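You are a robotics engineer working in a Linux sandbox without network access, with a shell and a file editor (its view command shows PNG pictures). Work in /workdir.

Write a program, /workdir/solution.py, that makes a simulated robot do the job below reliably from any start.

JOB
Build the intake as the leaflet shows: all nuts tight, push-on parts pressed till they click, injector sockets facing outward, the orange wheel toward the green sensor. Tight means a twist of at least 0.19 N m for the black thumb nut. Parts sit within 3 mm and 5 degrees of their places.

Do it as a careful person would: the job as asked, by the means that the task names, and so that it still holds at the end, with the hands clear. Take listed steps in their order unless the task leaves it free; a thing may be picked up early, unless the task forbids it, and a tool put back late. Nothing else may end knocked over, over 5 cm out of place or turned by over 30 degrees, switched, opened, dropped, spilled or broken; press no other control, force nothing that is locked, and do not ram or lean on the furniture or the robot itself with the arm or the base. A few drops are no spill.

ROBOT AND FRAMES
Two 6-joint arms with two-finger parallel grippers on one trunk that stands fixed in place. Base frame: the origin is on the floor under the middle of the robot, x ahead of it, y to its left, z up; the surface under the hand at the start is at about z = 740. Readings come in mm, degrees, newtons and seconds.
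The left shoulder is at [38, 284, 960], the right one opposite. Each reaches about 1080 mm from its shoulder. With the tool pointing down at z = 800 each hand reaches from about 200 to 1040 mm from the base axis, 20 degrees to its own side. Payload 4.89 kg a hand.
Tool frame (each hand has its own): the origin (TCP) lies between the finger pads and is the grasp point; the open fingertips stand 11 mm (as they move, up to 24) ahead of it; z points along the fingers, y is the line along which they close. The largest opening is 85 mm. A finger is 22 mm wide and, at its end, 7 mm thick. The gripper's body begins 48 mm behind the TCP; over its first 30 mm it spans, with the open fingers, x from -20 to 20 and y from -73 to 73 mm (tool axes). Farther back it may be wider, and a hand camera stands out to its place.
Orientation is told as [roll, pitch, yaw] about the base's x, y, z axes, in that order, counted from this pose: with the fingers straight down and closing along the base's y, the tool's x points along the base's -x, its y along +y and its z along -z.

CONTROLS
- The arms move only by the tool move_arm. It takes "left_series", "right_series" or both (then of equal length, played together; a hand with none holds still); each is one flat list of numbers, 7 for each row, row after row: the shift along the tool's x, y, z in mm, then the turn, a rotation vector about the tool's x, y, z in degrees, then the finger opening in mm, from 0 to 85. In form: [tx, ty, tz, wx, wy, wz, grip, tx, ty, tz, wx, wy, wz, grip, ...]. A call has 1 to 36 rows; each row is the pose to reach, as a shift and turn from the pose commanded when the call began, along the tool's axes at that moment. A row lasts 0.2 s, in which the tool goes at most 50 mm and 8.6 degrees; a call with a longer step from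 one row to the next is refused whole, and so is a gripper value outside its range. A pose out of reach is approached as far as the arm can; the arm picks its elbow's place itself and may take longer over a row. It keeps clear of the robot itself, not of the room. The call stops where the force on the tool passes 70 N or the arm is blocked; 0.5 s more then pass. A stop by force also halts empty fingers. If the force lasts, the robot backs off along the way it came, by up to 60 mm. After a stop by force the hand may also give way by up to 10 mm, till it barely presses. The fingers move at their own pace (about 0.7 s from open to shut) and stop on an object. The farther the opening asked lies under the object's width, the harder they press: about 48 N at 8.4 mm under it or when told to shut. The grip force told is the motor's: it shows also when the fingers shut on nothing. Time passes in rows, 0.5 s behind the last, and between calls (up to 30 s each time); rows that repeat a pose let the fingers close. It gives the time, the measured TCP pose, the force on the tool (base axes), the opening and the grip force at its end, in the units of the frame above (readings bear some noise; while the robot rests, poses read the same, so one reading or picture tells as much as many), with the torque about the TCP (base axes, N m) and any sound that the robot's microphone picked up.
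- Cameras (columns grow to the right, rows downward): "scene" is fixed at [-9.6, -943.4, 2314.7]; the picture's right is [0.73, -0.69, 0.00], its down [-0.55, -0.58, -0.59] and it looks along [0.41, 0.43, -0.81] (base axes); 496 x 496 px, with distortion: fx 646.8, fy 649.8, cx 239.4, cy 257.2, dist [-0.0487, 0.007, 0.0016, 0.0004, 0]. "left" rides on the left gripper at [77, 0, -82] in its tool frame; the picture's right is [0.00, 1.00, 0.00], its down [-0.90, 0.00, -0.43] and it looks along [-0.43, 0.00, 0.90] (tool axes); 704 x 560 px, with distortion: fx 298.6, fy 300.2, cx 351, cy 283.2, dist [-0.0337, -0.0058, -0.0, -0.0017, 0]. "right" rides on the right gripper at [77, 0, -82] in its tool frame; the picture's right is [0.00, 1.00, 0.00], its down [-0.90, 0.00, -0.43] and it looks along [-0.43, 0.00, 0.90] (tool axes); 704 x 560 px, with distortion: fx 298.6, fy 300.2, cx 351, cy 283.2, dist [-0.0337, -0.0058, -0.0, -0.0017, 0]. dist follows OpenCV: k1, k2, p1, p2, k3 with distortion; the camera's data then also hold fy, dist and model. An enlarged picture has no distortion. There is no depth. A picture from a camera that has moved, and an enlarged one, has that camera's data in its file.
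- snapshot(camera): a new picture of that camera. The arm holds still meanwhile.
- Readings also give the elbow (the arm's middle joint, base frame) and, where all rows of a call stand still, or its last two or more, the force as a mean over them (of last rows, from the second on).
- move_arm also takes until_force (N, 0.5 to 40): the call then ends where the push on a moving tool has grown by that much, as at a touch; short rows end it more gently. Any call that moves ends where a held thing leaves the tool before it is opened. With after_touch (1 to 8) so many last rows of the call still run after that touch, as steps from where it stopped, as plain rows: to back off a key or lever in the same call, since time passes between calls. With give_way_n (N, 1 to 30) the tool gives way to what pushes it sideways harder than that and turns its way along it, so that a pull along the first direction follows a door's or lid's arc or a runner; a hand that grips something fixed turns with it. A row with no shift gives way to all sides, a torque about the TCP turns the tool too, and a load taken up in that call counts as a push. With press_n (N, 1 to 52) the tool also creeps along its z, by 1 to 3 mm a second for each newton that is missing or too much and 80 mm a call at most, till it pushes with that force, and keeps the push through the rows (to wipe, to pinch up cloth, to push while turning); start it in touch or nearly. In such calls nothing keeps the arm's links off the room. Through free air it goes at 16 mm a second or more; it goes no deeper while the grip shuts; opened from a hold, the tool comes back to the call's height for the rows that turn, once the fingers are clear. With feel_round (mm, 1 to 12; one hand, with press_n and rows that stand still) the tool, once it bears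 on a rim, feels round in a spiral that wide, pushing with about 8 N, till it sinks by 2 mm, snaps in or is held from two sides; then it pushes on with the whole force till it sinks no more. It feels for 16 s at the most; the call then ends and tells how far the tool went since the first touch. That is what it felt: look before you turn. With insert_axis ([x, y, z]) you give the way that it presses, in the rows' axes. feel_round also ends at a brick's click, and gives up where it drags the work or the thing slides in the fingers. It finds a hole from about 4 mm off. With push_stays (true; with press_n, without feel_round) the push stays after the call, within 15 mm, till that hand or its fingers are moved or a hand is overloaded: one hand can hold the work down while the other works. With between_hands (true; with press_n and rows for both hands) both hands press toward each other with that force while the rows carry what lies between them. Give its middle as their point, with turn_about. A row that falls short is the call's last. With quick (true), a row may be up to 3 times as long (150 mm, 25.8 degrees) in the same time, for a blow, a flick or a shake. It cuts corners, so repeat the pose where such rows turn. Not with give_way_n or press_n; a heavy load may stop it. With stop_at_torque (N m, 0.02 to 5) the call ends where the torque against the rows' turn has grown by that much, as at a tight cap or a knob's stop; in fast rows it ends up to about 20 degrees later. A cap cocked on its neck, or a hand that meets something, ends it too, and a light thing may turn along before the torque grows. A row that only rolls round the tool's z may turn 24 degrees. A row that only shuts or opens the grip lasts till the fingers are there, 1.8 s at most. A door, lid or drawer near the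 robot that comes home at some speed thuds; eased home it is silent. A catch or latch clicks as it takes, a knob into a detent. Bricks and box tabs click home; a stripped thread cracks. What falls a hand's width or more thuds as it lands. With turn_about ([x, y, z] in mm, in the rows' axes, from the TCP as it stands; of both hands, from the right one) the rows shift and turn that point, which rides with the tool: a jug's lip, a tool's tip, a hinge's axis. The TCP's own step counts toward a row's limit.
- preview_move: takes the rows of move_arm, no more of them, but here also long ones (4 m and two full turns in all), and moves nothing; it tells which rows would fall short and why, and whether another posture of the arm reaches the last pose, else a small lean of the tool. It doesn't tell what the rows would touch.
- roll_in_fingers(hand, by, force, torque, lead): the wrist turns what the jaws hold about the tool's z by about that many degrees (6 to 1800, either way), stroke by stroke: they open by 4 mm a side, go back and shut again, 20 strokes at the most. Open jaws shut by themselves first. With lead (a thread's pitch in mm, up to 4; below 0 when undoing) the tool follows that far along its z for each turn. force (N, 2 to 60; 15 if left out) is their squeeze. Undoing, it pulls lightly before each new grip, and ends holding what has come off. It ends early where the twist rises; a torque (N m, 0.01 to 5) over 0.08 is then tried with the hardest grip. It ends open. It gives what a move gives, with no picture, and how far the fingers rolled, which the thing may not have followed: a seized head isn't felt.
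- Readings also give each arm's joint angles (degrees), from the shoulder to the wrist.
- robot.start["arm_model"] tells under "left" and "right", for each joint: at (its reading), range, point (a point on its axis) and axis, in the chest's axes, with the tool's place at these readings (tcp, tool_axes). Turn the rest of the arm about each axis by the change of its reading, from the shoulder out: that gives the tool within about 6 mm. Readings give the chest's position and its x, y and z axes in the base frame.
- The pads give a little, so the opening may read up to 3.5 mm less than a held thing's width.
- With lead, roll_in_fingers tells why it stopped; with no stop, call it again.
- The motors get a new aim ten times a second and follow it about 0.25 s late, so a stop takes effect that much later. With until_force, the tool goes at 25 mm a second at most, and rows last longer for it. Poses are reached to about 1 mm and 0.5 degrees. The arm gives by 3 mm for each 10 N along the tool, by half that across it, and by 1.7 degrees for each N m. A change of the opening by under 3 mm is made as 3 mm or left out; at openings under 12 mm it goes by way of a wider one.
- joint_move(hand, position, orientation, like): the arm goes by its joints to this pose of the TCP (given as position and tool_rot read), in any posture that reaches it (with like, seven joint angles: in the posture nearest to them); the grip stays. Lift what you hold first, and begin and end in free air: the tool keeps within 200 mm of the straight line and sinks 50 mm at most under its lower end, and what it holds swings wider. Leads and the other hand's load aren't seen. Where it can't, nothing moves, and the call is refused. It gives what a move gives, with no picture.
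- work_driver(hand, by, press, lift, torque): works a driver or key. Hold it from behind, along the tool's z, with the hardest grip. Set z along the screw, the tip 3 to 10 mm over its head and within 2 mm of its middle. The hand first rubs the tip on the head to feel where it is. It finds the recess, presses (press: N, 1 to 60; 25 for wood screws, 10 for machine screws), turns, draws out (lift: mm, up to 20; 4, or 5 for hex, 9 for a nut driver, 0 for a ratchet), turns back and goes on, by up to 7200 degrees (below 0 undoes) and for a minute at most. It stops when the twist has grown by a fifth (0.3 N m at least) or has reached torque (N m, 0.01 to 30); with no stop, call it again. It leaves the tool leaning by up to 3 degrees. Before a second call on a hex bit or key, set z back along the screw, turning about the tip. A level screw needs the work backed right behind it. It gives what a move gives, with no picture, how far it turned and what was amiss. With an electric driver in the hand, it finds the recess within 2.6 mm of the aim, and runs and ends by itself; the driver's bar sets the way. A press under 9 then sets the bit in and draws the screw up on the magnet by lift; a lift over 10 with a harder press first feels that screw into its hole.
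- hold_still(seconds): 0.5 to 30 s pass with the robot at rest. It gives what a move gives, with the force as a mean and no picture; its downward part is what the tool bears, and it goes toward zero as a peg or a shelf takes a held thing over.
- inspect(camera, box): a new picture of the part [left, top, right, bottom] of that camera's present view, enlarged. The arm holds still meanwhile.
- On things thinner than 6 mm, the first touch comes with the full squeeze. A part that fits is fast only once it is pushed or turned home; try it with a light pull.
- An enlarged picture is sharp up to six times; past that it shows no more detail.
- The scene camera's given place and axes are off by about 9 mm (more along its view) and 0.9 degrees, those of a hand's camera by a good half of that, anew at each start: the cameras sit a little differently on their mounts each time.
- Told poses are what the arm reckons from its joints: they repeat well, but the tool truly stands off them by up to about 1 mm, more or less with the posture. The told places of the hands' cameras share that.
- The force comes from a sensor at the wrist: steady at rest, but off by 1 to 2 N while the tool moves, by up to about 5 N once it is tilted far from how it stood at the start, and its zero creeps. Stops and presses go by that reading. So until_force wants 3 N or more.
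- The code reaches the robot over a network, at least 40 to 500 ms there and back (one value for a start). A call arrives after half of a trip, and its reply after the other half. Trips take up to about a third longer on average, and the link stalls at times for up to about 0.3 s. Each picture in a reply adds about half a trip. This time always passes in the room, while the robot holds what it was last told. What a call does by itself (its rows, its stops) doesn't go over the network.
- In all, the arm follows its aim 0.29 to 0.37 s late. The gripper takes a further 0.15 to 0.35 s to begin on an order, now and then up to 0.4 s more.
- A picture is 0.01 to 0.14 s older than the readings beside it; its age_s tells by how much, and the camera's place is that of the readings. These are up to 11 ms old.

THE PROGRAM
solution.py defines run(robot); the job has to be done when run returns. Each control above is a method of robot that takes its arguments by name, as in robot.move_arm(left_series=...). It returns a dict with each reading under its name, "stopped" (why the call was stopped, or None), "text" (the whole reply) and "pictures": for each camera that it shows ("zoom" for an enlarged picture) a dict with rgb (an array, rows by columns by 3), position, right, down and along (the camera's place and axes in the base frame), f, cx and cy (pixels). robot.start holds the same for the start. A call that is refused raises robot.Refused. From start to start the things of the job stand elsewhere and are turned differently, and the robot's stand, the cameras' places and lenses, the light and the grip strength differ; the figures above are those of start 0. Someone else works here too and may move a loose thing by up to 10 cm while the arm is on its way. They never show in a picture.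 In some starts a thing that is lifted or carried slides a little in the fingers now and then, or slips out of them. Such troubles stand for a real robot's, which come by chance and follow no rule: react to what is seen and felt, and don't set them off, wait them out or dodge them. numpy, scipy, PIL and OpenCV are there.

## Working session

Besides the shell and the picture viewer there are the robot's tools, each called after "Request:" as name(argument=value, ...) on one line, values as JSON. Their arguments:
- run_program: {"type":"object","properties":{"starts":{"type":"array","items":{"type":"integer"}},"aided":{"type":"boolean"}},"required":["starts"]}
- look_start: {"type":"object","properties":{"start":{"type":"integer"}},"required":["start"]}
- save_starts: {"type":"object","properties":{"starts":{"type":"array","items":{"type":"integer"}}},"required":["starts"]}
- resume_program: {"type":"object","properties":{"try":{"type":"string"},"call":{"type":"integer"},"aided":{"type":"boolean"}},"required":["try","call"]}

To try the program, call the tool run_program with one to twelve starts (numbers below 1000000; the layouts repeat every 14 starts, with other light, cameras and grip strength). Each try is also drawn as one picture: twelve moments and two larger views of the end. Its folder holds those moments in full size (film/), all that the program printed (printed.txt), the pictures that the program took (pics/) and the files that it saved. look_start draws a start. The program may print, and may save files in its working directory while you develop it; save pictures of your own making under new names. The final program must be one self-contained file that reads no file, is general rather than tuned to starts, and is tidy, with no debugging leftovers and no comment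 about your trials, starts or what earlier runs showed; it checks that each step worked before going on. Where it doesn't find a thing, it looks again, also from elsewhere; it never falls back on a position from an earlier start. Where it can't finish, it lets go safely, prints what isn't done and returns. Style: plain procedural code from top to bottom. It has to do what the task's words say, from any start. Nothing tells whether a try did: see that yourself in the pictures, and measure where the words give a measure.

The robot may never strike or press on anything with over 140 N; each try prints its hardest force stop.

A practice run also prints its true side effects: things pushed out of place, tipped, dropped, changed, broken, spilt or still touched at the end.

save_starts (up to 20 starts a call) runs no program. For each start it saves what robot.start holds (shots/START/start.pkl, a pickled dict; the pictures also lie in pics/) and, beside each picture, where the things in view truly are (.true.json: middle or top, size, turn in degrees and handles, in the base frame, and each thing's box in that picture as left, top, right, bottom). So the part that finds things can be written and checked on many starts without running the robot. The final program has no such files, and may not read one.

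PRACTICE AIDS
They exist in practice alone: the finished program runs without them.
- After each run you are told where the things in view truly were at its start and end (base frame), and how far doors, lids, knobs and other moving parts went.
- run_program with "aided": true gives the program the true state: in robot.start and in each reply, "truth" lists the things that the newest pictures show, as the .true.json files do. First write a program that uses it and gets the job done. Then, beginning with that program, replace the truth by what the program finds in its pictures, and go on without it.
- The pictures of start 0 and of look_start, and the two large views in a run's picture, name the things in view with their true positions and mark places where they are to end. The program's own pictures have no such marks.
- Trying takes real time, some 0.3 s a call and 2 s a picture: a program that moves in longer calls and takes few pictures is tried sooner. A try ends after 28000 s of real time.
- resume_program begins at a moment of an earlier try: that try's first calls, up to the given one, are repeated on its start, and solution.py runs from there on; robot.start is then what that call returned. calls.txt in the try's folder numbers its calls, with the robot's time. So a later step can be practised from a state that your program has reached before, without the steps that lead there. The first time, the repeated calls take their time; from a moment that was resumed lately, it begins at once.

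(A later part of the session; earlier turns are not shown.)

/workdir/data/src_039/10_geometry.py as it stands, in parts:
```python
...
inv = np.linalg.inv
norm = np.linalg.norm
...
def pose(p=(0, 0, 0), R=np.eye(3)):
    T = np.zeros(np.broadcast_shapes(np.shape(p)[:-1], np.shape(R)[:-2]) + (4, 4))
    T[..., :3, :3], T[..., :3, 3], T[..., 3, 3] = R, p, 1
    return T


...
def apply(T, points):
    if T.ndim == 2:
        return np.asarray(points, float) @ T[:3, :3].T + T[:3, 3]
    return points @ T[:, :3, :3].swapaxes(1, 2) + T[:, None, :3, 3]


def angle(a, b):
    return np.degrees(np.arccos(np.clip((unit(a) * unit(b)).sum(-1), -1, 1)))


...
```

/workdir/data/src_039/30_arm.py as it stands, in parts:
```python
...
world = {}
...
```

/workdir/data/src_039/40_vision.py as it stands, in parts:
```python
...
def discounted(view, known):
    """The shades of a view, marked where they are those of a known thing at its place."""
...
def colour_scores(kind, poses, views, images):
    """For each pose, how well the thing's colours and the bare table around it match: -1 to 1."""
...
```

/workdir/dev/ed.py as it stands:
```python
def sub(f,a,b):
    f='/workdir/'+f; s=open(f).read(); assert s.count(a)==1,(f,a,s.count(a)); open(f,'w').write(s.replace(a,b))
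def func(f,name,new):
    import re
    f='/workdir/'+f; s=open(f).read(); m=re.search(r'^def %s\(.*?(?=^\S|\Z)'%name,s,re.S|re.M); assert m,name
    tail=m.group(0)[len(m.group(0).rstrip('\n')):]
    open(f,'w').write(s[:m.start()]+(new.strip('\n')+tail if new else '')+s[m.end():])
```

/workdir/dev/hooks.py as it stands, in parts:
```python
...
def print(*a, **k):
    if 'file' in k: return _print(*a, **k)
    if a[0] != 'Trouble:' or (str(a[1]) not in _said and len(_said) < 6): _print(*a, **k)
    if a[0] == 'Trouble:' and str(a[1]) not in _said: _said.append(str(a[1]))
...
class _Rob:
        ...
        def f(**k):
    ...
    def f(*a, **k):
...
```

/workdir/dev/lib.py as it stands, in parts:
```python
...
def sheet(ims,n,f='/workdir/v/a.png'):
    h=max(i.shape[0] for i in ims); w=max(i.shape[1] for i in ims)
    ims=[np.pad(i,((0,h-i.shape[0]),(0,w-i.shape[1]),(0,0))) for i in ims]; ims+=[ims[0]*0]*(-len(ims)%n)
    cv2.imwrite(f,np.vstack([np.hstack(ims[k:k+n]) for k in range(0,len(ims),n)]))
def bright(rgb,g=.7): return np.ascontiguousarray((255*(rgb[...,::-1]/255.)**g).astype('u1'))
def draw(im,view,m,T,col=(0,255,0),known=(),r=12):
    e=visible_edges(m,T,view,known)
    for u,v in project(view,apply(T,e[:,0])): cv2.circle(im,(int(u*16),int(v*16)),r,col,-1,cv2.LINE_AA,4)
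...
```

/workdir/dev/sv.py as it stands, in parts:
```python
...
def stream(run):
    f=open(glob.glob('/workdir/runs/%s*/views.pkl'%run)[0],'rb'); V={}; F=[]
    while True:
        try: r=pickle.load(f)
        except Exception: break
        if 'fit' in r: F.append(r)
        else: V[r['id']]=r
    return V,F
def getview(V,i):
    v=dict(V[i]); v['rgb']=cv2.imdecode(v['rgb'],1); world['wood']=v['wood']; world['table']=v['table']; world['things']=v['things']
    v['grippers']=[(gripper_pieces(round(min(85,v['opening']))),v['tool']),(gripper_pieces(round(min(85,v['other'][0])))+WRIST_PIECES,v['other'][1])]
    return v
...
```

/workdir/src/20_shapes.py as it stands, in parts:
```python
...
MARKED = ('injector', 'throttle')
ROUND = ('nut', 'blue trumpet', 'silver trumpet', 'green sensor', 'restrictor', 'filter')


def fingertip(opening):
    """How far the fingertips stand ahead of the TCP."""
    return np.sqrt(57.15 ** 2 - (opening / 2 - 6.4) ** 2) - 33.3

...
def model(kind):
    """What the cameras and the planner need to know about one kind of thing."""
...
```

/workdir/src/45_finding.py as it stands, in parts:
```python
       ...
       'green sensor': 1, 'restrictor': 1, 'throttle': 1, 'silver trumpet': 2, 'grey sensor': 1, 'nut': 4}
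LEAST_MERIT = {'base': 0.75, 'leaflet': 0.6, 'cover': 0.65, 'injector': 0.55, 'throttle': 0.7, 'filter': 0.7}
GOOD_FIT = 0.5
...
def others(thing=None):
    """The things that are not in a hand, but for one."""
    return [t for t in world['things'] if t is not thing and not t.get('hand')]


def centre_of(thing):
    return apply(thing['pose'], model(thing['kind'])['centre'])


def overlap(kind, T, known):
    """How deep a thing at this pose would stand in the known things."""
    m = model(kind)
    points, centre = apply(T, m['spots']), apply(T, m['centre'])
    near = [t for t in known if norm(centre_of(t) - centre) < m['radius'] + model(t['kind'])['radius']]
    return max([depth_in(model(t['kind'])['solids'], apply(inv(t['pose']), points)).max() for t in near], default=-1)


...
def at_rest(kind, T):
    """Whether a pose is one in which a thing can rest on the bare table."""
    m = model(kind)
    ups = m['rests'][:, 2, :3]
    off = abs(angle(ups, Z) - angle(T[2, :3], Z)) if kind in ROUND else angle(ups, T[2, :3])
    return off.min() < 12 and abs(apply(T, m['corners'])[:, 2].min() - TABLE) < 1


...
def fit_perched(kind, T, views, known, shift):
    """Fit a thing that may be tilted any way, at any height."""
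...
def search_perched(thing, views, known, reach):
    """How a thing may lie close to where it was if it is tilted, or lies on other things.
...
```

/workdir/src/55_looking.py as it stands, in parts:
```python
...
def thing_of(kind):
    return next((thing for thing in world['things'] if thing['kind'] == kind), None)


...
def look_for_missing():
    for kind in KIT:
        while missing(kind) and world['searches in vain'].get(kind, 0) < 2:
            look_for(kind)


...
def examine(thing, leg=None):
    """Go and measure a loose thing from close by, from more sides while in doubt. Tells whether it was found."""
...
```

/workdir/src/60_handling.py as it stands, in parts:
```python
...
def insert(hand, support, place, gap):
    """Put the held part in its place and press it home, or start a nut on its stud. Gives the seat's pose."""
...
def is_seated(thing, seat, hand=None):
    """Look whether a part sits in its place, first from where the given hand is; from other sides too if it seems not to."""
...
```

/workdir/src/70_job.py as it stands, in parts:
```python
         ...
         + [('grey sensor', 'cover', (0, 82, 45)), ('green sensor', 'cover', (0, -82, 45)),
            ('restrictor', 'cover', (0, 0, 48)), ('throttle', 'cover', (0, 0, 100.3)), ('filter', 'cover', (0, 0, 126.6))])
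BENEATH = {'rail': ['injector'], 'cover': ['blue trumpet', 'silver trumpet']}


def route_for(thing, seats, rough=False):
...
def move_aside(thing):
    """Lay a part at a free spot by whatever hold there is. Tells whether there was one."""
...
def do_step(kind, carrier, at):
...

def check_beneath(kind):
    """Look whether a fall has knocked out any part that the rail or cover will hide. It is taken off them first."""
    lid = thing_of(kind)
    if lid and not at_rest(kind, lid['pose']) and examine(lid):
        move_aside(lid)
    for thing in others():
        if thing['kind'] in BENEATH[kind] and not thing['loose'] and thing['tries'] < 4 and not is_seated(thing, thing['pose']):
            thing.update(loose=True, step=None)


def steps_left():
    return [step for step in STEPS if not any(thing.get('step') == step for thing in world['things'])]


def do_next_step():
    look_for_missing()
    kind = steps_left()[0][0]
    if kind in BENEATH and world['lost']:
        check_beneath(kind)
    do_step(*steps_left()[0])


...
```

```bash
cd /workdir; cat dev/t_cov.py; grep -n "search cover" runs/043_start83/log.txt | grep " 13 " | cut -c1-200 | head -30; sed -n '/^def unexplained/,/^def colour_search/p' src/40_vision.py
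```

```text
exec(open('/workdir/dev/sv.py').read().split("if __name__")[0])
def show(r,c): return ' '.join('%.2f(%.2f)d%.0f/%.0f' % (x[0], x[1], norm(apply(x[2], model('cover')['centre'])-c), angle(x[2][:3, 2], Z)) for x in r[:3])
cases=[('037_start83',[455,458],130,(857,-70,925),(825,-96,858)),('038_start83',[394,396],130,(810,-79,906),(806,-85,865)),('038_start83',[426,428],130,(834,-72,900),(824,-85,837)),
('038_start83',[495,497],210,(834,-72,900),(824,-85,837)),('038_start83',[530,533],130,(843,-74,886),(860,-63,830)),('038_start83',[551,550],25,(860,-63,830),(860,-63,830)),('038_start83',[500,499],25,(854,-83,831),(824,-85,837))]
S={r:stream(r)[0] for r in {c[0] for c in cases}}
for run,ids,reach,at,c in cases:
    views=[getview(S[run],i) for i in ids]; base=thing_of('base'); known=[t for t in others() if t['kind']!='cover']
    lost=dict(kind='cover',pose=pose(np.array(at)-model('cover')['centre'],base['pose'][:3,:3]))
    t0=time.process_time(); print(ids,' | '.join(show(search_perched(lost,views,known,reach),c) for _ in range(2)),'%.1fs'%((time.process_time()-t0)/2),flush=True)
25: 398 1180.7     search cover [396, 398] 13 0.62(0.51)@866,-70,831/1 0.62(0.51)@866,-70,831/1 0.61(0.51)@866,-70,831/1 0.61(0.51)@865,-70,831/1 0.56(0.41)@871,-74,818/6
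31: 401 1194.3       search cover [401, 400] 13 0.77(0.48)@867,-72,826/3 0.74(0.46)@864,-65,849/8 0.74(0.48)@866,-74,826/4 0.73(0.48)@867,-71,828/1 0.69(0.45)@864,-66,848/7
35: 404 1209.7       search cover [400, 404, 403] 13 0.79(0.49)@866,-70,831/0 0.77(0.48)@866,-70,831/0 0.77(0.48)@866,-70,831/0 0.75(0.47)@866,-70,831/1 0.75(0.47)@865,-70,831/1
39: 407 1229.6       search cover [403, 407, 406] 13 0.82(0.51)@866,-70,832/0 0.81(0.51)@866,-70,832/0 0.81(0.51)@866,-70,832/0 0.81(0.51)@866,-70,832/0 0.81(0.51)@866,-70,832/0
49: 410 1250.9     search cover [410, 409] 13 0.76(0.48)@866,-74,826/5 0.76(0.48)@866,-74,825/5 0.75(0.47)@866,-74,825/5 0.73(0.43)@863,-66,851/10 0.71(0.46)@867,-71,827/1
53: 413 1265.3     search cover [409, 413, 412] 13 0.75(0.48)@866,-70,832/0 0.74(0.48)@866,-70,832/0 0.74(0.48)@866,-70,832/0 0.73(0.47)@866,-70,831/0 0.71(0.47)@866,-70,831/0
57: 416 1283.4     search cover [412, 416, 415] 13 0.79(0.50)@866,-70,832/0 0.79(0.50)@866,-70,832/0 0.79(0.50)@866,-70,832/0 0.79(0.50)@866,-70,832/0 0.79(0.50)@866,-70,832/0
187: 517 1550.2     search cover [513, 517] 13 0.65(0.53)@826,-103,821/34 0.64(0.52)@826,-103,821/34 0.64(0.52)@826,-103,821/34 0.63(0.52)@827,-103,821/34 0.63(0.52)@827,-103,820/34
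193: 521 1569.7       search cover [521, 520] 13 0.84(0.52)@826,-102,823/34 0.84(0.52)@826,-102,823/34 0.84(0.52)@826,-102,823/34 0.71(0.46)@826,-104,817/40 0.68(0.39)@823,-107,804/28
197: 524 1584.8       search cover [520, 524, 523] 13 0.85(0.48)@826,-102,823/34 0.85(0.48)@826,-102,823/34 0.85(0.48)@826,-102,823/34 0.85(0.48)@826,-102,823/34 0.85(0.48)@826,-102,823/34
201: 528 1606.9       search cover [523, 528, 527] 13 0.82(0.48)@826,-102,823/34 0.82(0.49)@826,-102,823/33 0.82(0.49)@826,-102,823/33 0.81(0.47)@826,-102,823/34 0.81(0.48)@826,-102,823/34
211: 531 1629.8     search cover [531, 530] 13 0.85(0.51)@826,-103,823/34 0.85(0.51)@826,-103,823/34 0.71(0.46)@827,-104,817/40 0.68(0.37)@826,-107,807/34 0.65(0.42)@827,-101,816/40
215: 534 1645.6     search cover [530, 534, 533] 13 0.84(0.48)@826,-102,823/34 0.84(0.48)@826,-102,823/34 0.84(0.48)@826,-102,823/34 0.84(0.48)@826,-102,823/34 0.84(0.48)@826,-102,823/34
219: 538 1668.4     search cover [533, 538, 537] 13 0.87(0.50)@826,-102,822/33 0.87(0.50)@826,-102,822/34 0.87(0.50)@826,-102,822/34 0.87(0.50)@826,-102,822/33 0.87(0.50)@826,-102,822/33
511: 786 2336.7     search cover [783, 786] 13 0.80(0.59)@857,-68,829/0 0.80(0.59)@857,-68,829/0 0.80(0.59)@857,-68,829/0 0.79(0.58)@857,-68,829/0 0.79(0.58)@857,-68,829/0
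517: 790 2355.7       search cover [790, 789] 13 0.76(0.49)@858,-66,826/5 0.76(0.49)@858,-66,826/5 0.76(0.49)@858,-66,826/5 0.70(0.41)@853,-62,853/9 0.67(0.55)@841,-21,890/83
521: 793 2370.4       search cover [789, 793, 792] 13 0.66(0.43)@857,-67,832/1 0.65(0.43)@857,-67,832/0 0.58(0.38)@858,-66,829/3 0.57(0.36)@858,-66,829/3 0.56(0.38)@858,-66,829/3
525: 796 2387.7       search cover [792, 796, 795] 13 0.76(0.49)@857,-67,831/0 0.70(0.46)@857,-67,831/0 0.70(0.46)@857,-67,831/0 0.69(0.46)@857,-67,831/0 0.65(0.43)@856,-67,831/2
535: 799 2407.2     search cover [799, 798] 13 0.71(0.45)@857,-68,831/1 0.70(0.42)@859,-69,823/4 0.70(0.44)@857,-67,831/1 0.70(0.44)@857,-67,831/1 0.69(0.44)@857,-68,830/1
539: 802 2421.7     search cover [798, 802, 801] 13 0.64(0.41)@857,-66,831/1 0.62(0.39)@857,-66,831/1 0.62(0.39)@857,-66,829/4 0.62(0.39)@857,-66,829/4 0.60(0.39)@857,-66,829/4
def unexplained(view, known):
    """The shades of a view without the things that are known."""
    image = shades(view).copy()
    for thing in known:
        blot_out(view, image, model(thing['kind'])['solids'], thing['pose'], 1)
    return image


def discounted(view, known):
    """The shades of a view, marked where they are those of a known thing at its place."""
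    image, seen = shades(view).copy(), shades(view)
    for colour, agreement in zip(SHADES, AGREEMENT):
        covered = np.zeros_like(image)
        for thing in known:
            blot_out(view, covered, [p for p in model(thing['kind'])['solids'] if p['colour'] == colour], thing['pose'], 1)
        marked = (covered == UNSEEN) & (agreement[seen] > 0.3)
        image[marked] = seen[marked] + UNSEEN + 1
    return image


def colour_scores(kind, poses, views, images):
    """For each pose, how well the thing's colours and the bare table around it match: -1 to 1."""
    m = model(kind)
    centres = (poses @ np.r_[m['centre'], 1])[:, :3]
    sums = np.zeros((4, len(poses)))
    for view, image in zip(views, images):
        shown = np.flatnonzero(inside(view, project(view, centres), -40))
        for i in np.array_split(shown, 1 + len(shown) // 1000):
            way = view['camera'][:3, 3] - centres[i]
            near = np.minimum(1.5, 350 / norm(way, axis=1)) ** 2
            way = np.einsum('nij,ni->nj', poses[i, :3, :3], unit(way))
            shade = lookup(view, image, apply(poses[i], m['spots']))
            facing = np.maximum(way @ m['normals'].T, 0)
            weight = facing * (shade != UNSEEN) * (near / facing.sum(1))[:, None]
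            sums[:2, i] += (weight * AGREEMENT[m['colours'], shade]).sum(1), weight.sum(1)
            shade = lookup(view, image, apply(poses[i], m['halo']))
            weight = (abs(way @ m['outward'].T) < 0.3) * (shade != UNSEEN) * near[:, None] / 21
            sums[2:, i] += (weight * BARE[shade]).sum(1), weight.sum(1)
    seen = sums[1] / (sums[1] + 0.2)
    return seen * (0.7 * sums[0] / (sums[1] + 1e-6) + 0.3 * sums[2] / (sums[3] + 0.1))


def same_pose(kind, A, B, mm, degrees):
    centre = np.r_[model(kind)['centre'], 1]
    turned = angle(A[..., :3, 2], B[..., :3, 2])
    if kind not in ROUND:
        spun = angle(A[..., :3, 0], B[..., :3, 0])
        turned = np.maximum(turned, np.minimum(spun, 180 - spun) if kind in ('grey sensor', 'holder') else spun)
    return (norm((A - B) @ centre, axis=-1) < mm) & (turned < degrees)


def places_on_table(step):
    (x0, y0), (x1, y1) = world['table']
    return np.stack(np.meshgrid(np.arange(x0, x1, step), np.arange(y0, y1, step), TABLE), -1).reshape(-1, 3)


def colour_search(kind, views, images, allowed, rests, count, per_place):
```

```bash
cd /workdir; python - <<'P'
import sys; sys.path.insert(0,'dev')
from ed import *
sub('src/70_job.py',"BENEATH = {'rail': ['injector'], 'cover': ['blue trumpet', 'silver trumpet']}\n","")
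sub('src/20_shapes.py',"'restrictor', 'filter')\n\n\ndef fingertip","'restrictor', 'filter')\n# These lids are hollow and go over other parts.\nBENEATH = {'rail': ['injector'], 'cover': ['blue trumpet', 'silver trumpet']}\n\n\ndef fingertip")
sub('src/45_finding.py',"""    near = [t for t in known if norm(centre_of(t) - centre) < m['radius'] + model(t['kind'])['radius']]
""","""    near = [t for t in known if norm(centre_of(t) - centre) < m['radius'] + model(t['kind'])['radius']
            and (kind != 'cover' or t['kind'] not in BENEATH[kind])]
""")
P
cat > dev/t_cov2.py <<'P'
exec(open('/workdir/dev/sv.py').read().split("if __name__")[0])
def show(r,c): return ' '.join('%.2f(%.2f)d%.0f/%.0f' % (x[0], x[1], norm(apply(x[2], model('cover')['centre'])-c), angle(x[2][:3, 2], Z)) for x in r[:4])
R='043_start83'
cases=[(R,[396,398],130,(813,-66,904),(866,-70,831)),(R,[513,517],130,(839,-82,905),(826,-103,822)),(R,[783,786],130,(869,-72,885),(857,-67,831)),(R,[798,802,801],25,(857,-68,831),(857,-67,831)),(R,[790,789],25,(857,-68,831),(857,-67,831)),
('037_start83',[455,458],130,(857,-70,925),(825,-96,858)),('038_start83',[394,396],130,(810,-79,906),(806,-85,865)),('038_start83',[426,428],130,(834,-72,900),(824,-85,837)),('038_start83',[530,533],130,(843,-74,886),(860,-63,830))]
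S={r:stream(r)[0] for r in {c[0] for c in cases}}
if sys.argv[1]=='false':
    V=S[R]; ids=[i for i in V if V[i]['f']<320 and V[i]['stack'][-1:]==['examine'] and (444<i<470 or 575<i<590)]; print(ids)
    cases=[(R,ids[k:k+2],r,(858,-70,870),(858,-70,831)) for k in range(len(ids)-1) for r in (25,130)]
for run,ids,reach,at,c in cases:
    views=[getview(S[run],i) for i in ids]; base=thing_of('base'); known=[t for t in others() if t['kind']!='cover' or sys.argv[1]=='false']
    lost=dict(kind='cover',pose=pose(np.array(at)-model('cover')['centre'],base['pose'][:3,:3]))
    t0=time.process_time(); print(ids,show(search_perched(lost,views,known,reach),c),'%.1fs'%((time.process_time()-t0)),flush=True)
P
(python dev/t_cov2.py true > v/c1.txt & python dev/t_cov2.py false > v/c2.txt; wait); cat v/c1.txt v/c2.txt
```

```text
[396, 398] 0.79(0.51)d1/1 0.79(0.51)d1/1 0.79(0.51)d1/1 0.79(0.50)d1/1 9.4s
[513, 517] 0.77(0.53)d1/34 0.74(0.52)d2/33 0.27(0.35)d36/38 0.20(0.33)d29/51 8.3s
[783, 786] 0.92(0.58)d2/0 0.92(0.58)d2/0 0.92(0.58)d2/0 0.92(0.58)d2/0 8.3s
[798, 802, 801] 0.76(0.42)d0/1 0.73(0.41)d0/1 0.73(0.40)d1/1 0.72(0.39)d1/1 12.5s
[790, 789] 0.85(0.48)d6/5 0.84(0.48)d8/6 0.84(0.48)d8/6 0.83(0.45)d1/0 9.0s
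[455, 458] 0.70(0.47)d1/4 0.70(0.47)d1/4 0.70(0.47)d1/4 0.70(0.47)d1/4 9.5s
[394, 396] 0.83(0.51)d2/7 0.83(0.50)d2/7 0.76(0.46)d2/7 0.56(0.40)d7/4 8.6s
[426, 428] 0.84(0.54)d1/32 0.83(0.54)d1/32 0.83(0.54)d1/32 0.83(0.54)d1/32 8.8s
[530, 533] 0.78(0.48)d1/2 0.77(0.48)d1/1 0.77(0.48)d1/2 0.77(0.47)d1/2 8.2s
[447, 450, 468, 578, 581]
[447, 450] 0.20(0.27)d66/65 0.19(0.29)d129/65 0.06(0.35)d87/54 0.06(0.33)d46/64 9.5s
[447, 450] 0.44(0.36)d126/66 -0.16(0.23)d29/13 -0.17(0.24)d27/20 -0.24(0.23)d15/36 6.1s
[450, 468] 0.45(0.41)d77/51 0.38(0.47)d41/82 0.25(0.38)d91/54 0.24(0.37)d95/57 4.1s
[450, 468] 0.11(0.00)d95/35 0.10(0.00)d61/28 0.09(0.00)d99/23 0.07(0.00)d111/34 3.7s
[468, 578] 0.97(0.81)d96/51 0.70(0.59)d103/56 0.26(0.42)d76/68 0.22(0.37)d37/8 5.1s
[468, 578] 0.65(0.92)d188/38 0.42(0.43)d90/83 0.40(0.38)d86/89 0.39(0.34)d72/62 5.3s
[578, 581] 0.31(0.36)d45/20 0.25(0.33)d47/20 0.21(0.33)d54/71 0.19(0.34)d52/69 8.5s
[578, 581] 0.27(0.32)d125/83 0.24(0.45)d146/46 0.07(0.16)d169/48 0.03(0.22)d201/36 8.4s
```

```bash
cd /workdir; python - <<'P'
import sys; sys.path.insert(0,'dev')
from ed import *
sub('src/45_finding.py',"'cover': 0.65","'cover': 0.6")
func('src/70_job.py','check_beneath','''def check_beneath(lid):
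    """Look whether the parts that a lid will hide still sit in their places. If it lies on them, it is taken off first."""
    if at_rest(lid['kind'], lid['pose']) or examine(lid) and move_aside(lid):
        for thing in others():
            if thing['kind'] in BENEATH[lid['kind']] and not thing['loose'] and thing['tries'] < 4:
                if not is_seated(thing, thing['pose']):
                    thing.update(loose=True, step=None)
''')
func('src/70_job.py','do_next_step','''def do_next_step():
    look_for_missing()
    part = thing_of(steps_left()[0][0])
    if part and part['kind'] in BENEATH and (world['lost'] or part['tries']):
        check_beneath(part)
    do_step(*steps_left()[0])
''')
sub('src/45_finding.py',"""    \"\"\"How deep a thing at this pose would stand in the known things.\"\"\"""","""    \"\"\"How deep a thing at this pose would stand in the known things, but for those that it is hollow for.\"\"\"""")
sub('src/45_finding.py',"""    near = [t for t in known if norm(centre_of(t) - centre) < m['radius'] + model(t['kind'])['radius']
            and (kind != 'cover' or t['kind'] not in BENEATH[kind])]
""","""    near = [t for t in known if norm(centre_of(t) - centre) < m['radius'] + model(t['kind'])['radius']
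            and t['kind'] not in BENEATH.get(kind, ())]
""")
P
X=dev/x9.py ./build.sh 11 037_start83 11
```

```text
resume at call 381
2294 lines
```

```bash
cd /workdir; python - <<'P'
import sys; sys.path.insert(0,'dev')
from ed import *
sub('src/45_finding.py',"in the known things, but for those that it is hollow for.","in the known things. The hollow cover has room for the trumpets.")
sub('src/45_finding.py',"and t['kind'] not in BENEATH.get(kind, ())]","and not (kind == 'cover' and 'trumpet' in t['kind'])]")
sub('src/20_shapes.py',"# These lids are hollow and go over other parts.\nBENEATH = {'rail': ['injector'], 'cover': ['blue trumpet', 'silver trumpet']}\n","")
sub('src/70_job.py',"""('filter', 'cover', (0, 0, 126.6))])
""","""('filter', 'cover', (0, 0, 126.6))])
# The lids, and the parts that they go over.
BENEATH = {'rail': ['injector'], 'cover': ['blue trumpet', 'silver trumpet']}
""")
P
X=dev/x9.py ./build.sh 11 037_start83 11
```

```text
resume at call 381
2294 lines
```

Request:
resume_program(try="037_start83", call=381)

```text
start 83: the program ran to its end; ended at 2389 s after 389 calls; force stops 0; side effects: none; picture: runs/044_start83/film.png
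truly, at the start (base frame, mm): red fuel rail middle [731.0, -85.0, 754.0], turned 90.0 degrees; carbon plenum cover middle [627.0, -104.0, 769.0], turned -88.0 degrees; short silver trumpet middle [907.0, -344.0, 758.0], turned 4.0 degrees; long blue trumpet middle [950.0, -146.0, 767.0], turned 89.0 degrees; long blue trumpet middle [965.0, -432.0, 767.0], turned -146.0 degrees; short silver trumpet middle [702.0, -373.0, 758.0], turned -89.0 degrees; fuel injector middle [626.0, 199.0, 748.0], turned -87.0 degrees; fuel injector middle [724.0, 171.0, 748.0], turned -98.0 degrees; fuel injector middle [659.0, 259.0, 748.0], turned -126.0 degrees; fuel injector middle [955.0, 0.0, 748.0], turned -6.0 degrees; black thumb nut middle [924.0, 365.0, 747.0], turned 122.0 degrees; black thumb nut middle [705.0, 381.0, 747.0], turned 110.0 degrees; black thumb nut middle [697.0, 129.0, 747.0], turned 98.0 degrees; black thumb nut middle [652.0, 394.0, 747.0], turned 161.0 degrees; grey pressure sensor middle [938.0, -277.0, 750.0], turned -13.0 degrees; green temperature sensor middle [612.0, -452.0, 749.0], turned -89.0 degrees
truly, at the end (base frame, mm): red fuel rail middle [766.0, -78.0, 813.0], turned -90.0 degrees; carbon plenum cover middle [630.0, -159.0, 769.0], turned -90.0 degrees; short silver trumpet middle [858.0, -166.0, 796.0], turned 60.0 degrees; long blue trumpet middle [858.0, -102.0, 805.0], turned 103.0 degrees; long blue trumpet middle [854.0, -45.0, 810.0], turned -75.0 degrees; short silver trumpet middle [852.0, 9.0, 795.0], turned -41.0 degrees; fuel injector middle [775.0, 26.0, 782.0], turned -90.0 degrees; fuel injector middle [775.0, -102.0, 782.0], turned -90.0 degrees; fuel injector middle [775.0, -38.0, 782.0], turned -90.0 degrees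; fuel injector middle [775.0, -166.0, 782.0], turned -89.0 degrees; black thumb nut middle [924.0, 365.0, 747.0], turned 122.0 degrees; black thumb nut middle [705.0, 381.0, 747.0], turned 110.0 degrees; black thumb nut middle [752.0, -134.0, 834.0], turned 167.0 degrees; black thumb nut middle [752.0, -6.0, 834.0], turned -132.0 degrees; grey pressure sensor middle [938.0, -277.0, 750.0], turned -13.0 degrees; green temperature sensor middle [612.0, -452.0, 749.0], turned -89.0 degrees
Trouble: the cover slipped out
Trouble: the silver trumpet is not where it seemed to be
Trouble: no silver trumpet is to be seen
FAILED 7
Not done: silver trumpet, blue trumpet, cover, nut, nut, grey sensor, green sensor, restrictor, throttle, filter
```

```bash
cd /workdir; grep -v "^ *[0-9]* *[0-9.]* *\(fit\)" runs/044_start83/log.txt | grep -n "DROP\|is_seated\|-> False\|TROUBLE" | cut -c1-150 | head -60
```

```text
13: 391 1166.9  DROP cover [-16.8  31.3 125.6]
14: 392 1169.3  TROUBLE the cover slipped out
54: 429 1306.5   is_seated blue trumpet[ 858. -102.  805.] [ 858.2 -101.6  778.4]l180
56: 431 1310.8   is_seated blue trumpet[859. -38. 805.] [858.5 -37.8 778.2]l180
57: 437 1325.2    -> False
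58: 437 1325.2   is_seated silver trumpet[ 858. -166.  796.] [ 858.3 -165.8  778.3]l180
60: 439 1329.3   is_seated silver trumpet[859.  27. 796.] [858.6  26.5 778.4]l180
115: 509 1516.3  is_seated blue trumpet[859. -38. 805.] [857.6 -38.  778.3]l180 left
119: 510 1516.3   is_seated blue trumpet[ 858. -102.  805.] [ 858.2 -101.6  778.4]l180
121: 514 1530.1   is_seated blue trumpet[858. -38. 805.] [857.6 -38.  778.3]l180
123: 516 1533.3   is_seated silver trumpet[ 858. -166.  796.] [ 858.3 -165.8  778.3]l180
125: 518 1536.4   is_seated silver trumpet[859.  27. 796.] [858.6  26.5 778.4]l180
138: 532 1578.1  DROP cover [-19.4 -15.3 133.9]
139: 533 1580.5  TROUBLE the cover slipped out
183: 572 1746.6   is_seated blue trumpet[ 858. -102.  805.] [ 858.2 -101.6  778.4]l180
185: 574 1750.9   is_seated blue trumpet[858. -38. 805.] [857.6 -38.  778.3]l180
186: 580 1765.5    -> False
187: 580 1765.5   is_seated silver trumpet[ 858. -166.  796.] [ 858.3 -165.8  778.3]l180
189: 582 1769.6   is_seated silver trumpet[859.  27. 796.] [858.6  26.5 778.4]l180
190: 589 1792.1    -> False
218: 608 1856.7   -> False
220: 608 1856.7  TROUBLE the silver trumpet is not where it seemed to be
238: 622 1915.8      -> False
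248: 628 1938.4      -> False
258: 634 1961.0      -> False
279: 698 2158.5      -> False
289: 704 2183.4      -> False
305: 716 2230.2      -> False
310: 769 2382.2  TROUBLE no silver trumpet is to be seen
312: 769 2382.2  TROUBLE no silver trumpet is to be seen
314: 769 2382.2  TROUBLE no silver trumpet is to be seen
316: 769 2382.2  TROUBLE no silver trumpet is to be seen
318: 769 2382.2  TROUBLE no silver trumpet is to be seen
320: 769 2382.2  TROUBLE no silver trumpet is to be seen
322: 769 2382.2  TROUBLE no silver trumpet is to be seen
324: 769 2382.2  TROUBLE no silver trumpet is to be seen
326: 769 2382.2  TROUBLE no silver trumpet is to be seen
328: 769 2382.2  TROUBLE no silver trumpet is to be seen
```

```bash
cd /workdir; grep -v "^ *[0-9]* *[0-9.]* *\(fit\)" runs/044_start83/log.txt | sed -n '190,262p' | grep -v " 0 $" | cut -c1-220; python dev/sv.py 044_start83 584r 586r 589r 593r 597r 601r
```

```text
 589 1792.1    -> False
 589 1792.1  route_for silver trumpet[859.  27. 796.] arr
 589 1792.1   -> leg[left w50 (6, 4, 0) last=True cost5.2]
 590 1795.7  examine silver trumpet[859.  27. 796.] leg[left w50 (6, 4, 0) last=True cost5.2]
 593 1799.9   search silver trumpet [592] 4 0.42(0.12)@932,53,762/81 0.38(0.12)@922,51,762/81 0.29(0.15)@913,63,762/81 0.16(0.11)@914,73,758/180
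 593 1799.9   search_perched silver trumpet[859.  27. 796.] (dict) n21 25
 593 1799.9    search silver trumpet [593] 13 0.68(0.40)@898,17,789/121 0.47(0.33)@871,32,830/119 0.34(0.24)@852,46,842/156 0.33(0.23)@866,43,822/78 0.26(0.21)@883,31,801/76
 596 1809.9   search silver trumpet [595] 4 0.72(0.25)@752,60,762/81 0.65(0.11)@815,71,762/81 0.52(0.17)@811,72,758/180 0.49(0.17)@817,79,762/81
 596 1809.9   search_perched silver trumpet[859.  27. 796.] (dict,dict) n21 25
 596 1809.9    search silver trumpet [593, 596] 13 0.90(0.45)@801,-4,834/109 0.72(0.40)@799,-1,841/94 0.44(0.42)@819,-22,845/104 0.40(0.24)@808,41,792/95 0.36(0.20)@792,27,811/153
 599 1821.4   search silver trumpet [598] 3 0.31(0.06)@708,-33,762/81 -0.43(0.11)@676,-22,762/81 -0.55(0.22)@677,-34,762/81
 599 1821.4   search_perched silver trumpet[801.  -4. 834.] (dict) n21 25
 599 1821.4    search silver trumpet [599] 13 0.59(0.37)@831,1,813/99 0.50(0.39)@805,2,824/95 0.47(0.33)@831,1,840/166 0.38(0.31)@808,-9,812/81 0.38(0.30)@827,-0,853/171
 602 1832.8   search silver trumpet [601] 4 0.60(0.24)@708,-68,762/80 0.33(0.12)@903,69,762/81 0.25(0.07)@916,65,758/180 0.25(0.07)@908,51,762/81
 602 1832.8   search_perched silver trumpet[801.  -4. 834.] (dict,dict) n21 25
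 602 1832.8    search silver trumpet [599, 602] 13 0.92(0.58)@852,9,795/75 0.46(0.39)@851,19,789/16 0.29(0.26)@831,35,828/127 0.26(0.25)@850,21,801/124 0.20(0.22)@808,33,814/152
 605 1847.9   search silver trumpet [604] 4 0.48(0.14)@936,-4,762/81 0.47(0.18)@930,33,758/180 0.43(0.22)@940,25,762/82 0.41(0.09)@929,55,762/81
 605 1847.9   search_perched silver trumpet[852.   9. 795.] (dict) n21 25
 605 1847.9    search silver trumpet [605] 13 0.95(0.61)@893,2,850/115 0.87(0.59)@852,9,795/75 0.65(0.40)@894,2,795/116 0.40(0.30)@852,12,861/109 0.39(0.26)@849,17,832/152
 608 1856.7   search silver trumpet [607] 4 0.32(0.14)@910,3,762/81 0.31(0.11)@922,-57,758/180 0.30(0.12)@920,25,763/82 0.29(0.08)@915,36,762/82
 608 1856.7   search_perched silver trumpet[893.   2. 850.] (dict) n21 25
 608 1856.7    search silver trumpet [608] 13 0.59(0.36)@888,45,815/104 0.41(0.26)@891,34,799/102 0.34(0.23)@917,-28,800/109 0.31(0.21)@917,23,798/107 0.27(0.20)@919,-6,793/110
 608 1856.7   -> False
 608 1856.7  lose silver trumpet[893.   2. 850.]
 608 1856.7  TROUBLE the silver trumpet is not where it seemed to be
 608 1856.7  === STEP 7 silver trumpet cpu 221
 608 1856.7  look_for silver trumpet
 608 1856.7   look_round silver trumpet[893.   2. 850.] 130
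 615 1882.2    search silver trumpet [611, 615] 5 0.42(0.14)@914,-41,762/82 0.41(0.13)@912,-57,762/81 -0.36(0.22)@1046,-122,762/81 -0.49(0.27)@1061,-117,762/82 -0.52(0.10)@1048,-101,762/81
 615 1882.2    search silver trumpet [611, 615] 5 0.44(0.16)@914,-51,762/81 0.43(0.15)@911,-74,762/82 0.41(0.13)@914,-38,762/82 0.37(0.09)@927,-105,758/180 -0.52(0.20)@1041,16,758/0
 615 1882.2    search_perched silver trumpet[893.   2. 850.] (dict,dict) n21 130
 615 1882.2     search silver trumpet [611, 615] 13 0.62(0.38)@823,95,828/169 0.50(0.33)@808,134,834/9 0.48(0.32)@821,126,850/43 0.33(0.29)@832,96,821/12 0.29(0.29)@1043,-135,771/29
 615 1882.2    check_doubtful silver trumpet n11
 615 1882.2     examine silver trumpet[823.  95. 828.]
 619 1906.4      search silver trumpet [618] 4 0.36(0.17)@912,49,762/81 0.35(0.13)@917,61,758/180 0.31(0.14)@910,67,762/81 0.23(0.08)@912,59,762/81
 619 1906.4      search_perched silver trumpet[823.  95. 828.] (dict) n21 25
 619 1906.4       search silver trumpet [619] 13 0.47(0.30)@785,105,776/98 0.44(0.32)@864,106,769/98 0.41(0.28)@789,106,773/98 0.39(0.27)@824,101,809/98 0.38(0.26)@798,101,807/98
 622 1915.8      search silver trumpet [621] 3 0.28(0.25)@856,111,763/82 0.23(0.17)@916,67,762/80 0.22(0.18)@893,74,762/81
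 622 1915.8      search_perched silver trumpet[823.  95. 828.] (dict,dict) n21 25
 622 1915.8       search silver trumpet [619, 622] 13 0.45(0.31)@865,107,760/98 0.31(0.21)@804,104,780/98 0.30(0.24)@846,107,764/98 0.30(0.23)@821,107,762/98 0.30(0.21)@813,100,809/98
 622 1915.8      -> False
 622 1915.8     examine silver trumpet[808. 134. 834.]
 625 1928.6      search silver trumpet [625] 3 0.25(0.17)@793,131,762/81 0.20(0.12)@809,129,762/81 0.19(0.10)@816,126,762/81
 625 1928.6      search silver trumpet [624] 4 0.34(0.15)@907,66,762/82 0.33(0.17)@909,67,763/82 0.24(0.10)@916,58,762/81 0.23(0.11)@923,59,758/180
 625 1928.6      search_perched silver trumpet[808. 134. 834.] (dict) n21 25
 625 1928.6       search silver trumpet [625] 13 0.71(0.43)@863,110,777/88 0.61(0.38)@854,110,786/88 0.61(0.38)@858,110,776/88 0.56(0.35)@773,110,774/88 0.51(0.32)@850,111,801/88
 628 1938.4      search silver trumpet [625, 628] 3 0.22(0.11)@806,122,762/81 0.19(0.09)@826,129,762/81 0.19(0.10)@813,128,762/81
 628 1938.4      search silver trumpet [627] 4 0.31(0.19)@905,68,762/80 0.28(0.19)@859,130,762/81 0.22(0.18)@890,73,758/180 0.21(0.16)@895,75,762/81
 628 1938.4      search_perched silver trumpet[808. 134. 834.] (dict,dict) n21 25
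 628 1938.4       search silver trumpet [625, 628] 13 0.37(0.28)@857,110,766/89 0.37(0.29)@774,110,766/88 0.36(0.26)@830,110,766/87 0.34(0.23)@805,110,772/86 0.31(0.21)@829,111,782/86
 628 1938.4      -> False
 628 1938.4     examine silver trumpet[821. 126. 850.]
 631 1951.7      search silver trumpet [631] 3 0.20(0.13)@810,126,762/81 0.18(0.11)@818,125,762/81 0.14(0.11)@832,127,762/81
 631 1951.7      search silver trumpet [630] 4 0.36(0.15)@911,47,762/81 0.34(0.15)@919,64,758/180 0.32(0.14)@913,57,762/81 0.27(0.10)@912,58,762/81
 631 1951.7      search_perched silver trumpet[821. 126. 850.] (dict) n21 25
 631 1951.7       search silver trumpet [631] 13 0.54(0.34)@856,109,784/91 0.47(0.30)@851,108,816/91 0.44(0.31)@862,109,775/92 0.43(0.29)@820,108,811/91 0.43(0.29)@850,108,796/91
 634 1961.0      search silver trumpet [631, 634] 3 0.24(0.15)@823,110,762/82 0.23(0.14)@817,109,762/81 0.20(0.09)@833,118,762/81
 634 1961.0      search silver trumpet [633] 4 0.31(0.27)@900,72,762/80 0.29(0.20)@765,123,762/80 0.25(0.16)@893,71,758/180 0.24(0.16)@836,125,762/81
 634 1961.0      search_perched silver trumpet[821. 126. 850.] (dict,dict) n21 25
 634 1961.0       search silver trumpet [631, 634] 13 0.36(0.26)@857,109,769/90 0.33(0.25)@831,109,765/90 0.32(0.23)@820,109,780/89 0.25(0.22)@849,111,780/92 0.22(0.17)@833,111,785/90
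 634 1961.0      -> False
 651 2002.0   search silver trumpet [647, 649, 651] 5 0.56(0.15)@1236,177,762/79 0.51(0.15)@1252,174,762/80 0.39(0.08)@1254,168,762/81 0.02(0.15)@683,-148,763/83 -0.38(0.25)@671,-149,763/83
 662 2039.0   search silver trumpet [657, 660, 662] 5 -0.23(0.33)@1167,122,762/81 -0.26(0.27)@1179,131,762/81 -0.30(0.36)@1057,124,762/82 -0.36(0.22)@1043,-250,762/80 -0.46(0.10)@1178,129,762/80
 674 2073.9   search silver trumpet [669, 672, 674] 5 0.54(0.13)@1239,-321,762/81 0.52(0.07)@1244,182,762/81 -0.29(0.22)@1047,-264,762/81 -0.30(0.21)@1044,124,762/81 -0.41(0.20)@1049,137,762/81
 686 2107.4   search silver trumpet [681, 684, 686] 5 0.16(0.15)@1026,135,762/80 -0.32(0.30)@673,-72,762/81 -0.35(0.28)@1054,125,762/80 -0.42(0.19)@672,-220,762/80 -0.46(0.22)@1039,115,762/81Traceback (most recent call last):
  File "/workdir/dev/sv.py", line 18, in <module>
    i=int(a.rstrip('rk')); v=getview(V,i); im=bright(v['rgb'],.7)
                             ~~~~~~~^^^^^
  File "/workdir/dev/sv.py", line 12, in getview
    v=dict(V[i]); v['rgb']=cv2.imdecode(v['rgb'],1); world['wood']=v['wood']; world['table']=v['table']; world['things']=v['things']
           ~^^^
KeyError: 584
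```

```bash
cd /workdir; python dev/sv.py 044_start83 589r 593r 596r 599r 602r 605r
```

```text
(no output)
```

View /workdir/v/a.png

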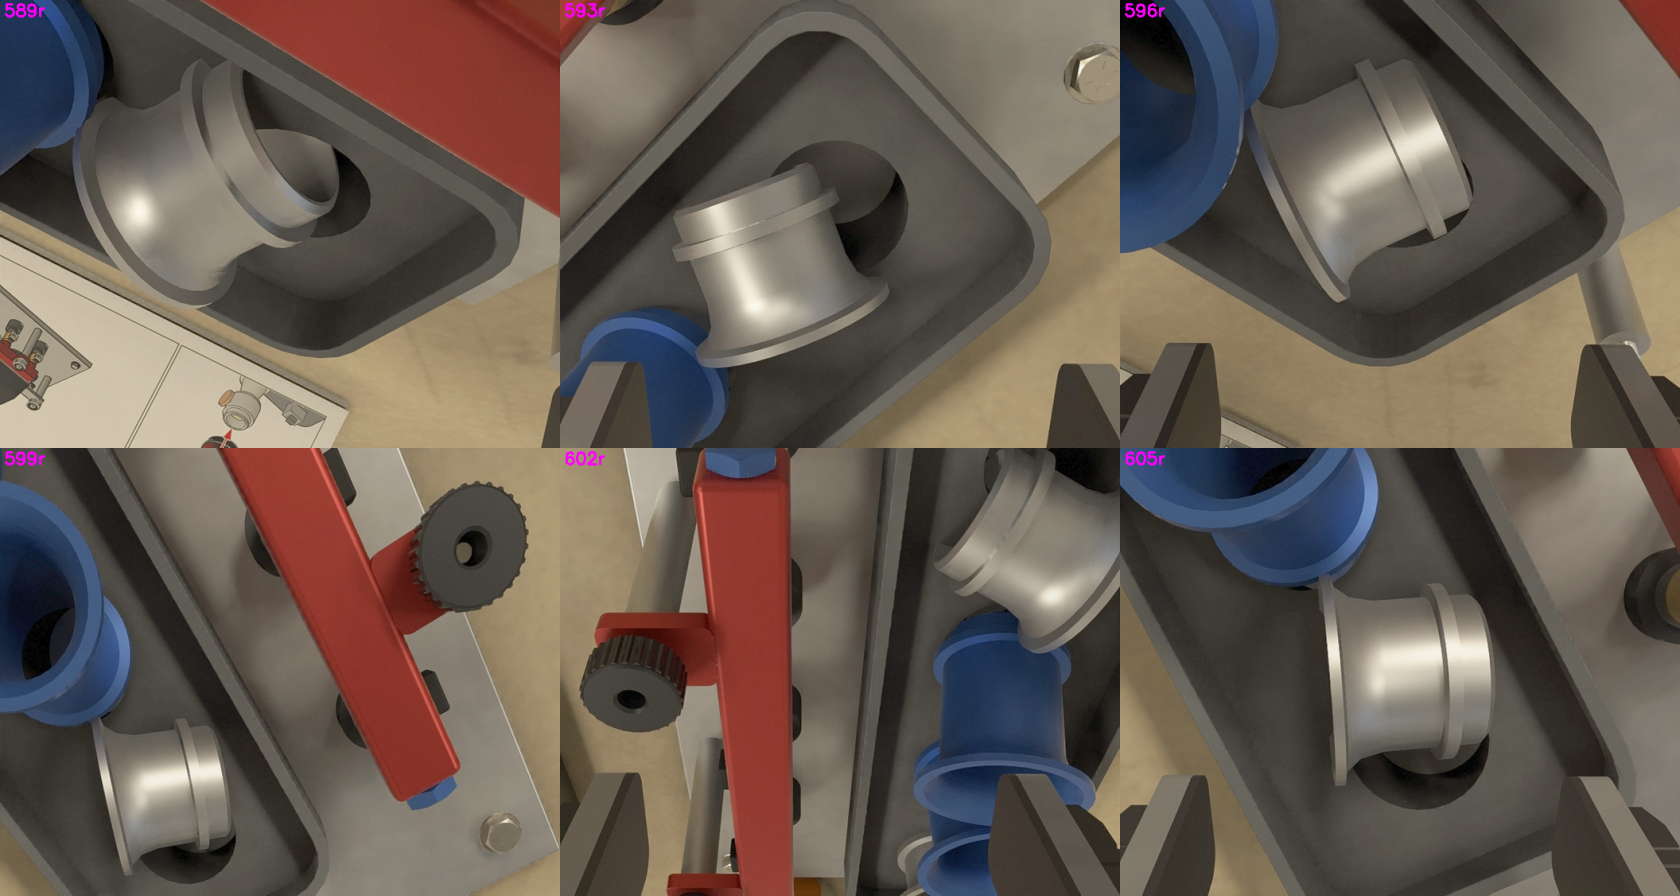

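```bash
cd /workdir; cat > dev/t_st.py <<'P'
exec(open('/workdir/dev/sv.py').read().split("if __name__")[0])
V,F=stream('044_start83'); ids=[589,593,596,599,602,605]
T=[t for t in V[605]['things'] if t['kind']=='silver trumpet' and t['loose']][0]['pose']
views=[getview(V,i) for i in ids]; known=[t for t in others() if not (t['kind']=='silver trumpet' and t['loose'])]
T,q=fit_perched('silver trumpet',T,views,known,2); m=model('silver trumpet'); B=thing_of('base')['pose']
print(q,apply(inv(B),apply(T,m['centre'])),angle(T[:3,2],Z),apply(inv(B)@T,m['corners'])[:,2].min(),overlap('silver trumpet',T,known))
P=apply(inv(B)@T,m['corners']); print(P[np.argsort(P[:,2])[:40:4]])
pickle.dump(T,open('/workdir/data/st44.pkl','wb'))
ims=[]
for v in views:
    im=bright(v['rgb']); draw(im,v,m,T); draw(im,v,model('base'),B,(255,0,255)); ims.append(cv2.resize(im,None,fx=.8,fy=.8,interpolation=cv2.INTER_AREA))
    print(colour_scores('silver trumpet',T[None],[v],[discounted(v,known)]))
sheet(ims,3)
P
python dev/t_st.py
```

```text
0.5648510159646178 [-5.89 78.41 55.58] 74.46394821099801 32.67331463910762 5.494670602092249
[[ -9.19  80.77  32.67]
 [-12.39  74.28  33.63]
 [ -5.18  82.95  33.92]
 [-19.78  78.7   34.5 ]
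 [-21.24  76.24  35.65]
 [ 14.7   70.23  35.83]
 [ 12.87  66.28  36.04]
 [ 16.34  74.23  36.36]
 [ 14.63  65.49  36.58]
 [ 18.09  73.44  36.9 ]]
[0.39]
[0.39]
[0.43]
[0.39]
[0.38]
[0.37]
```

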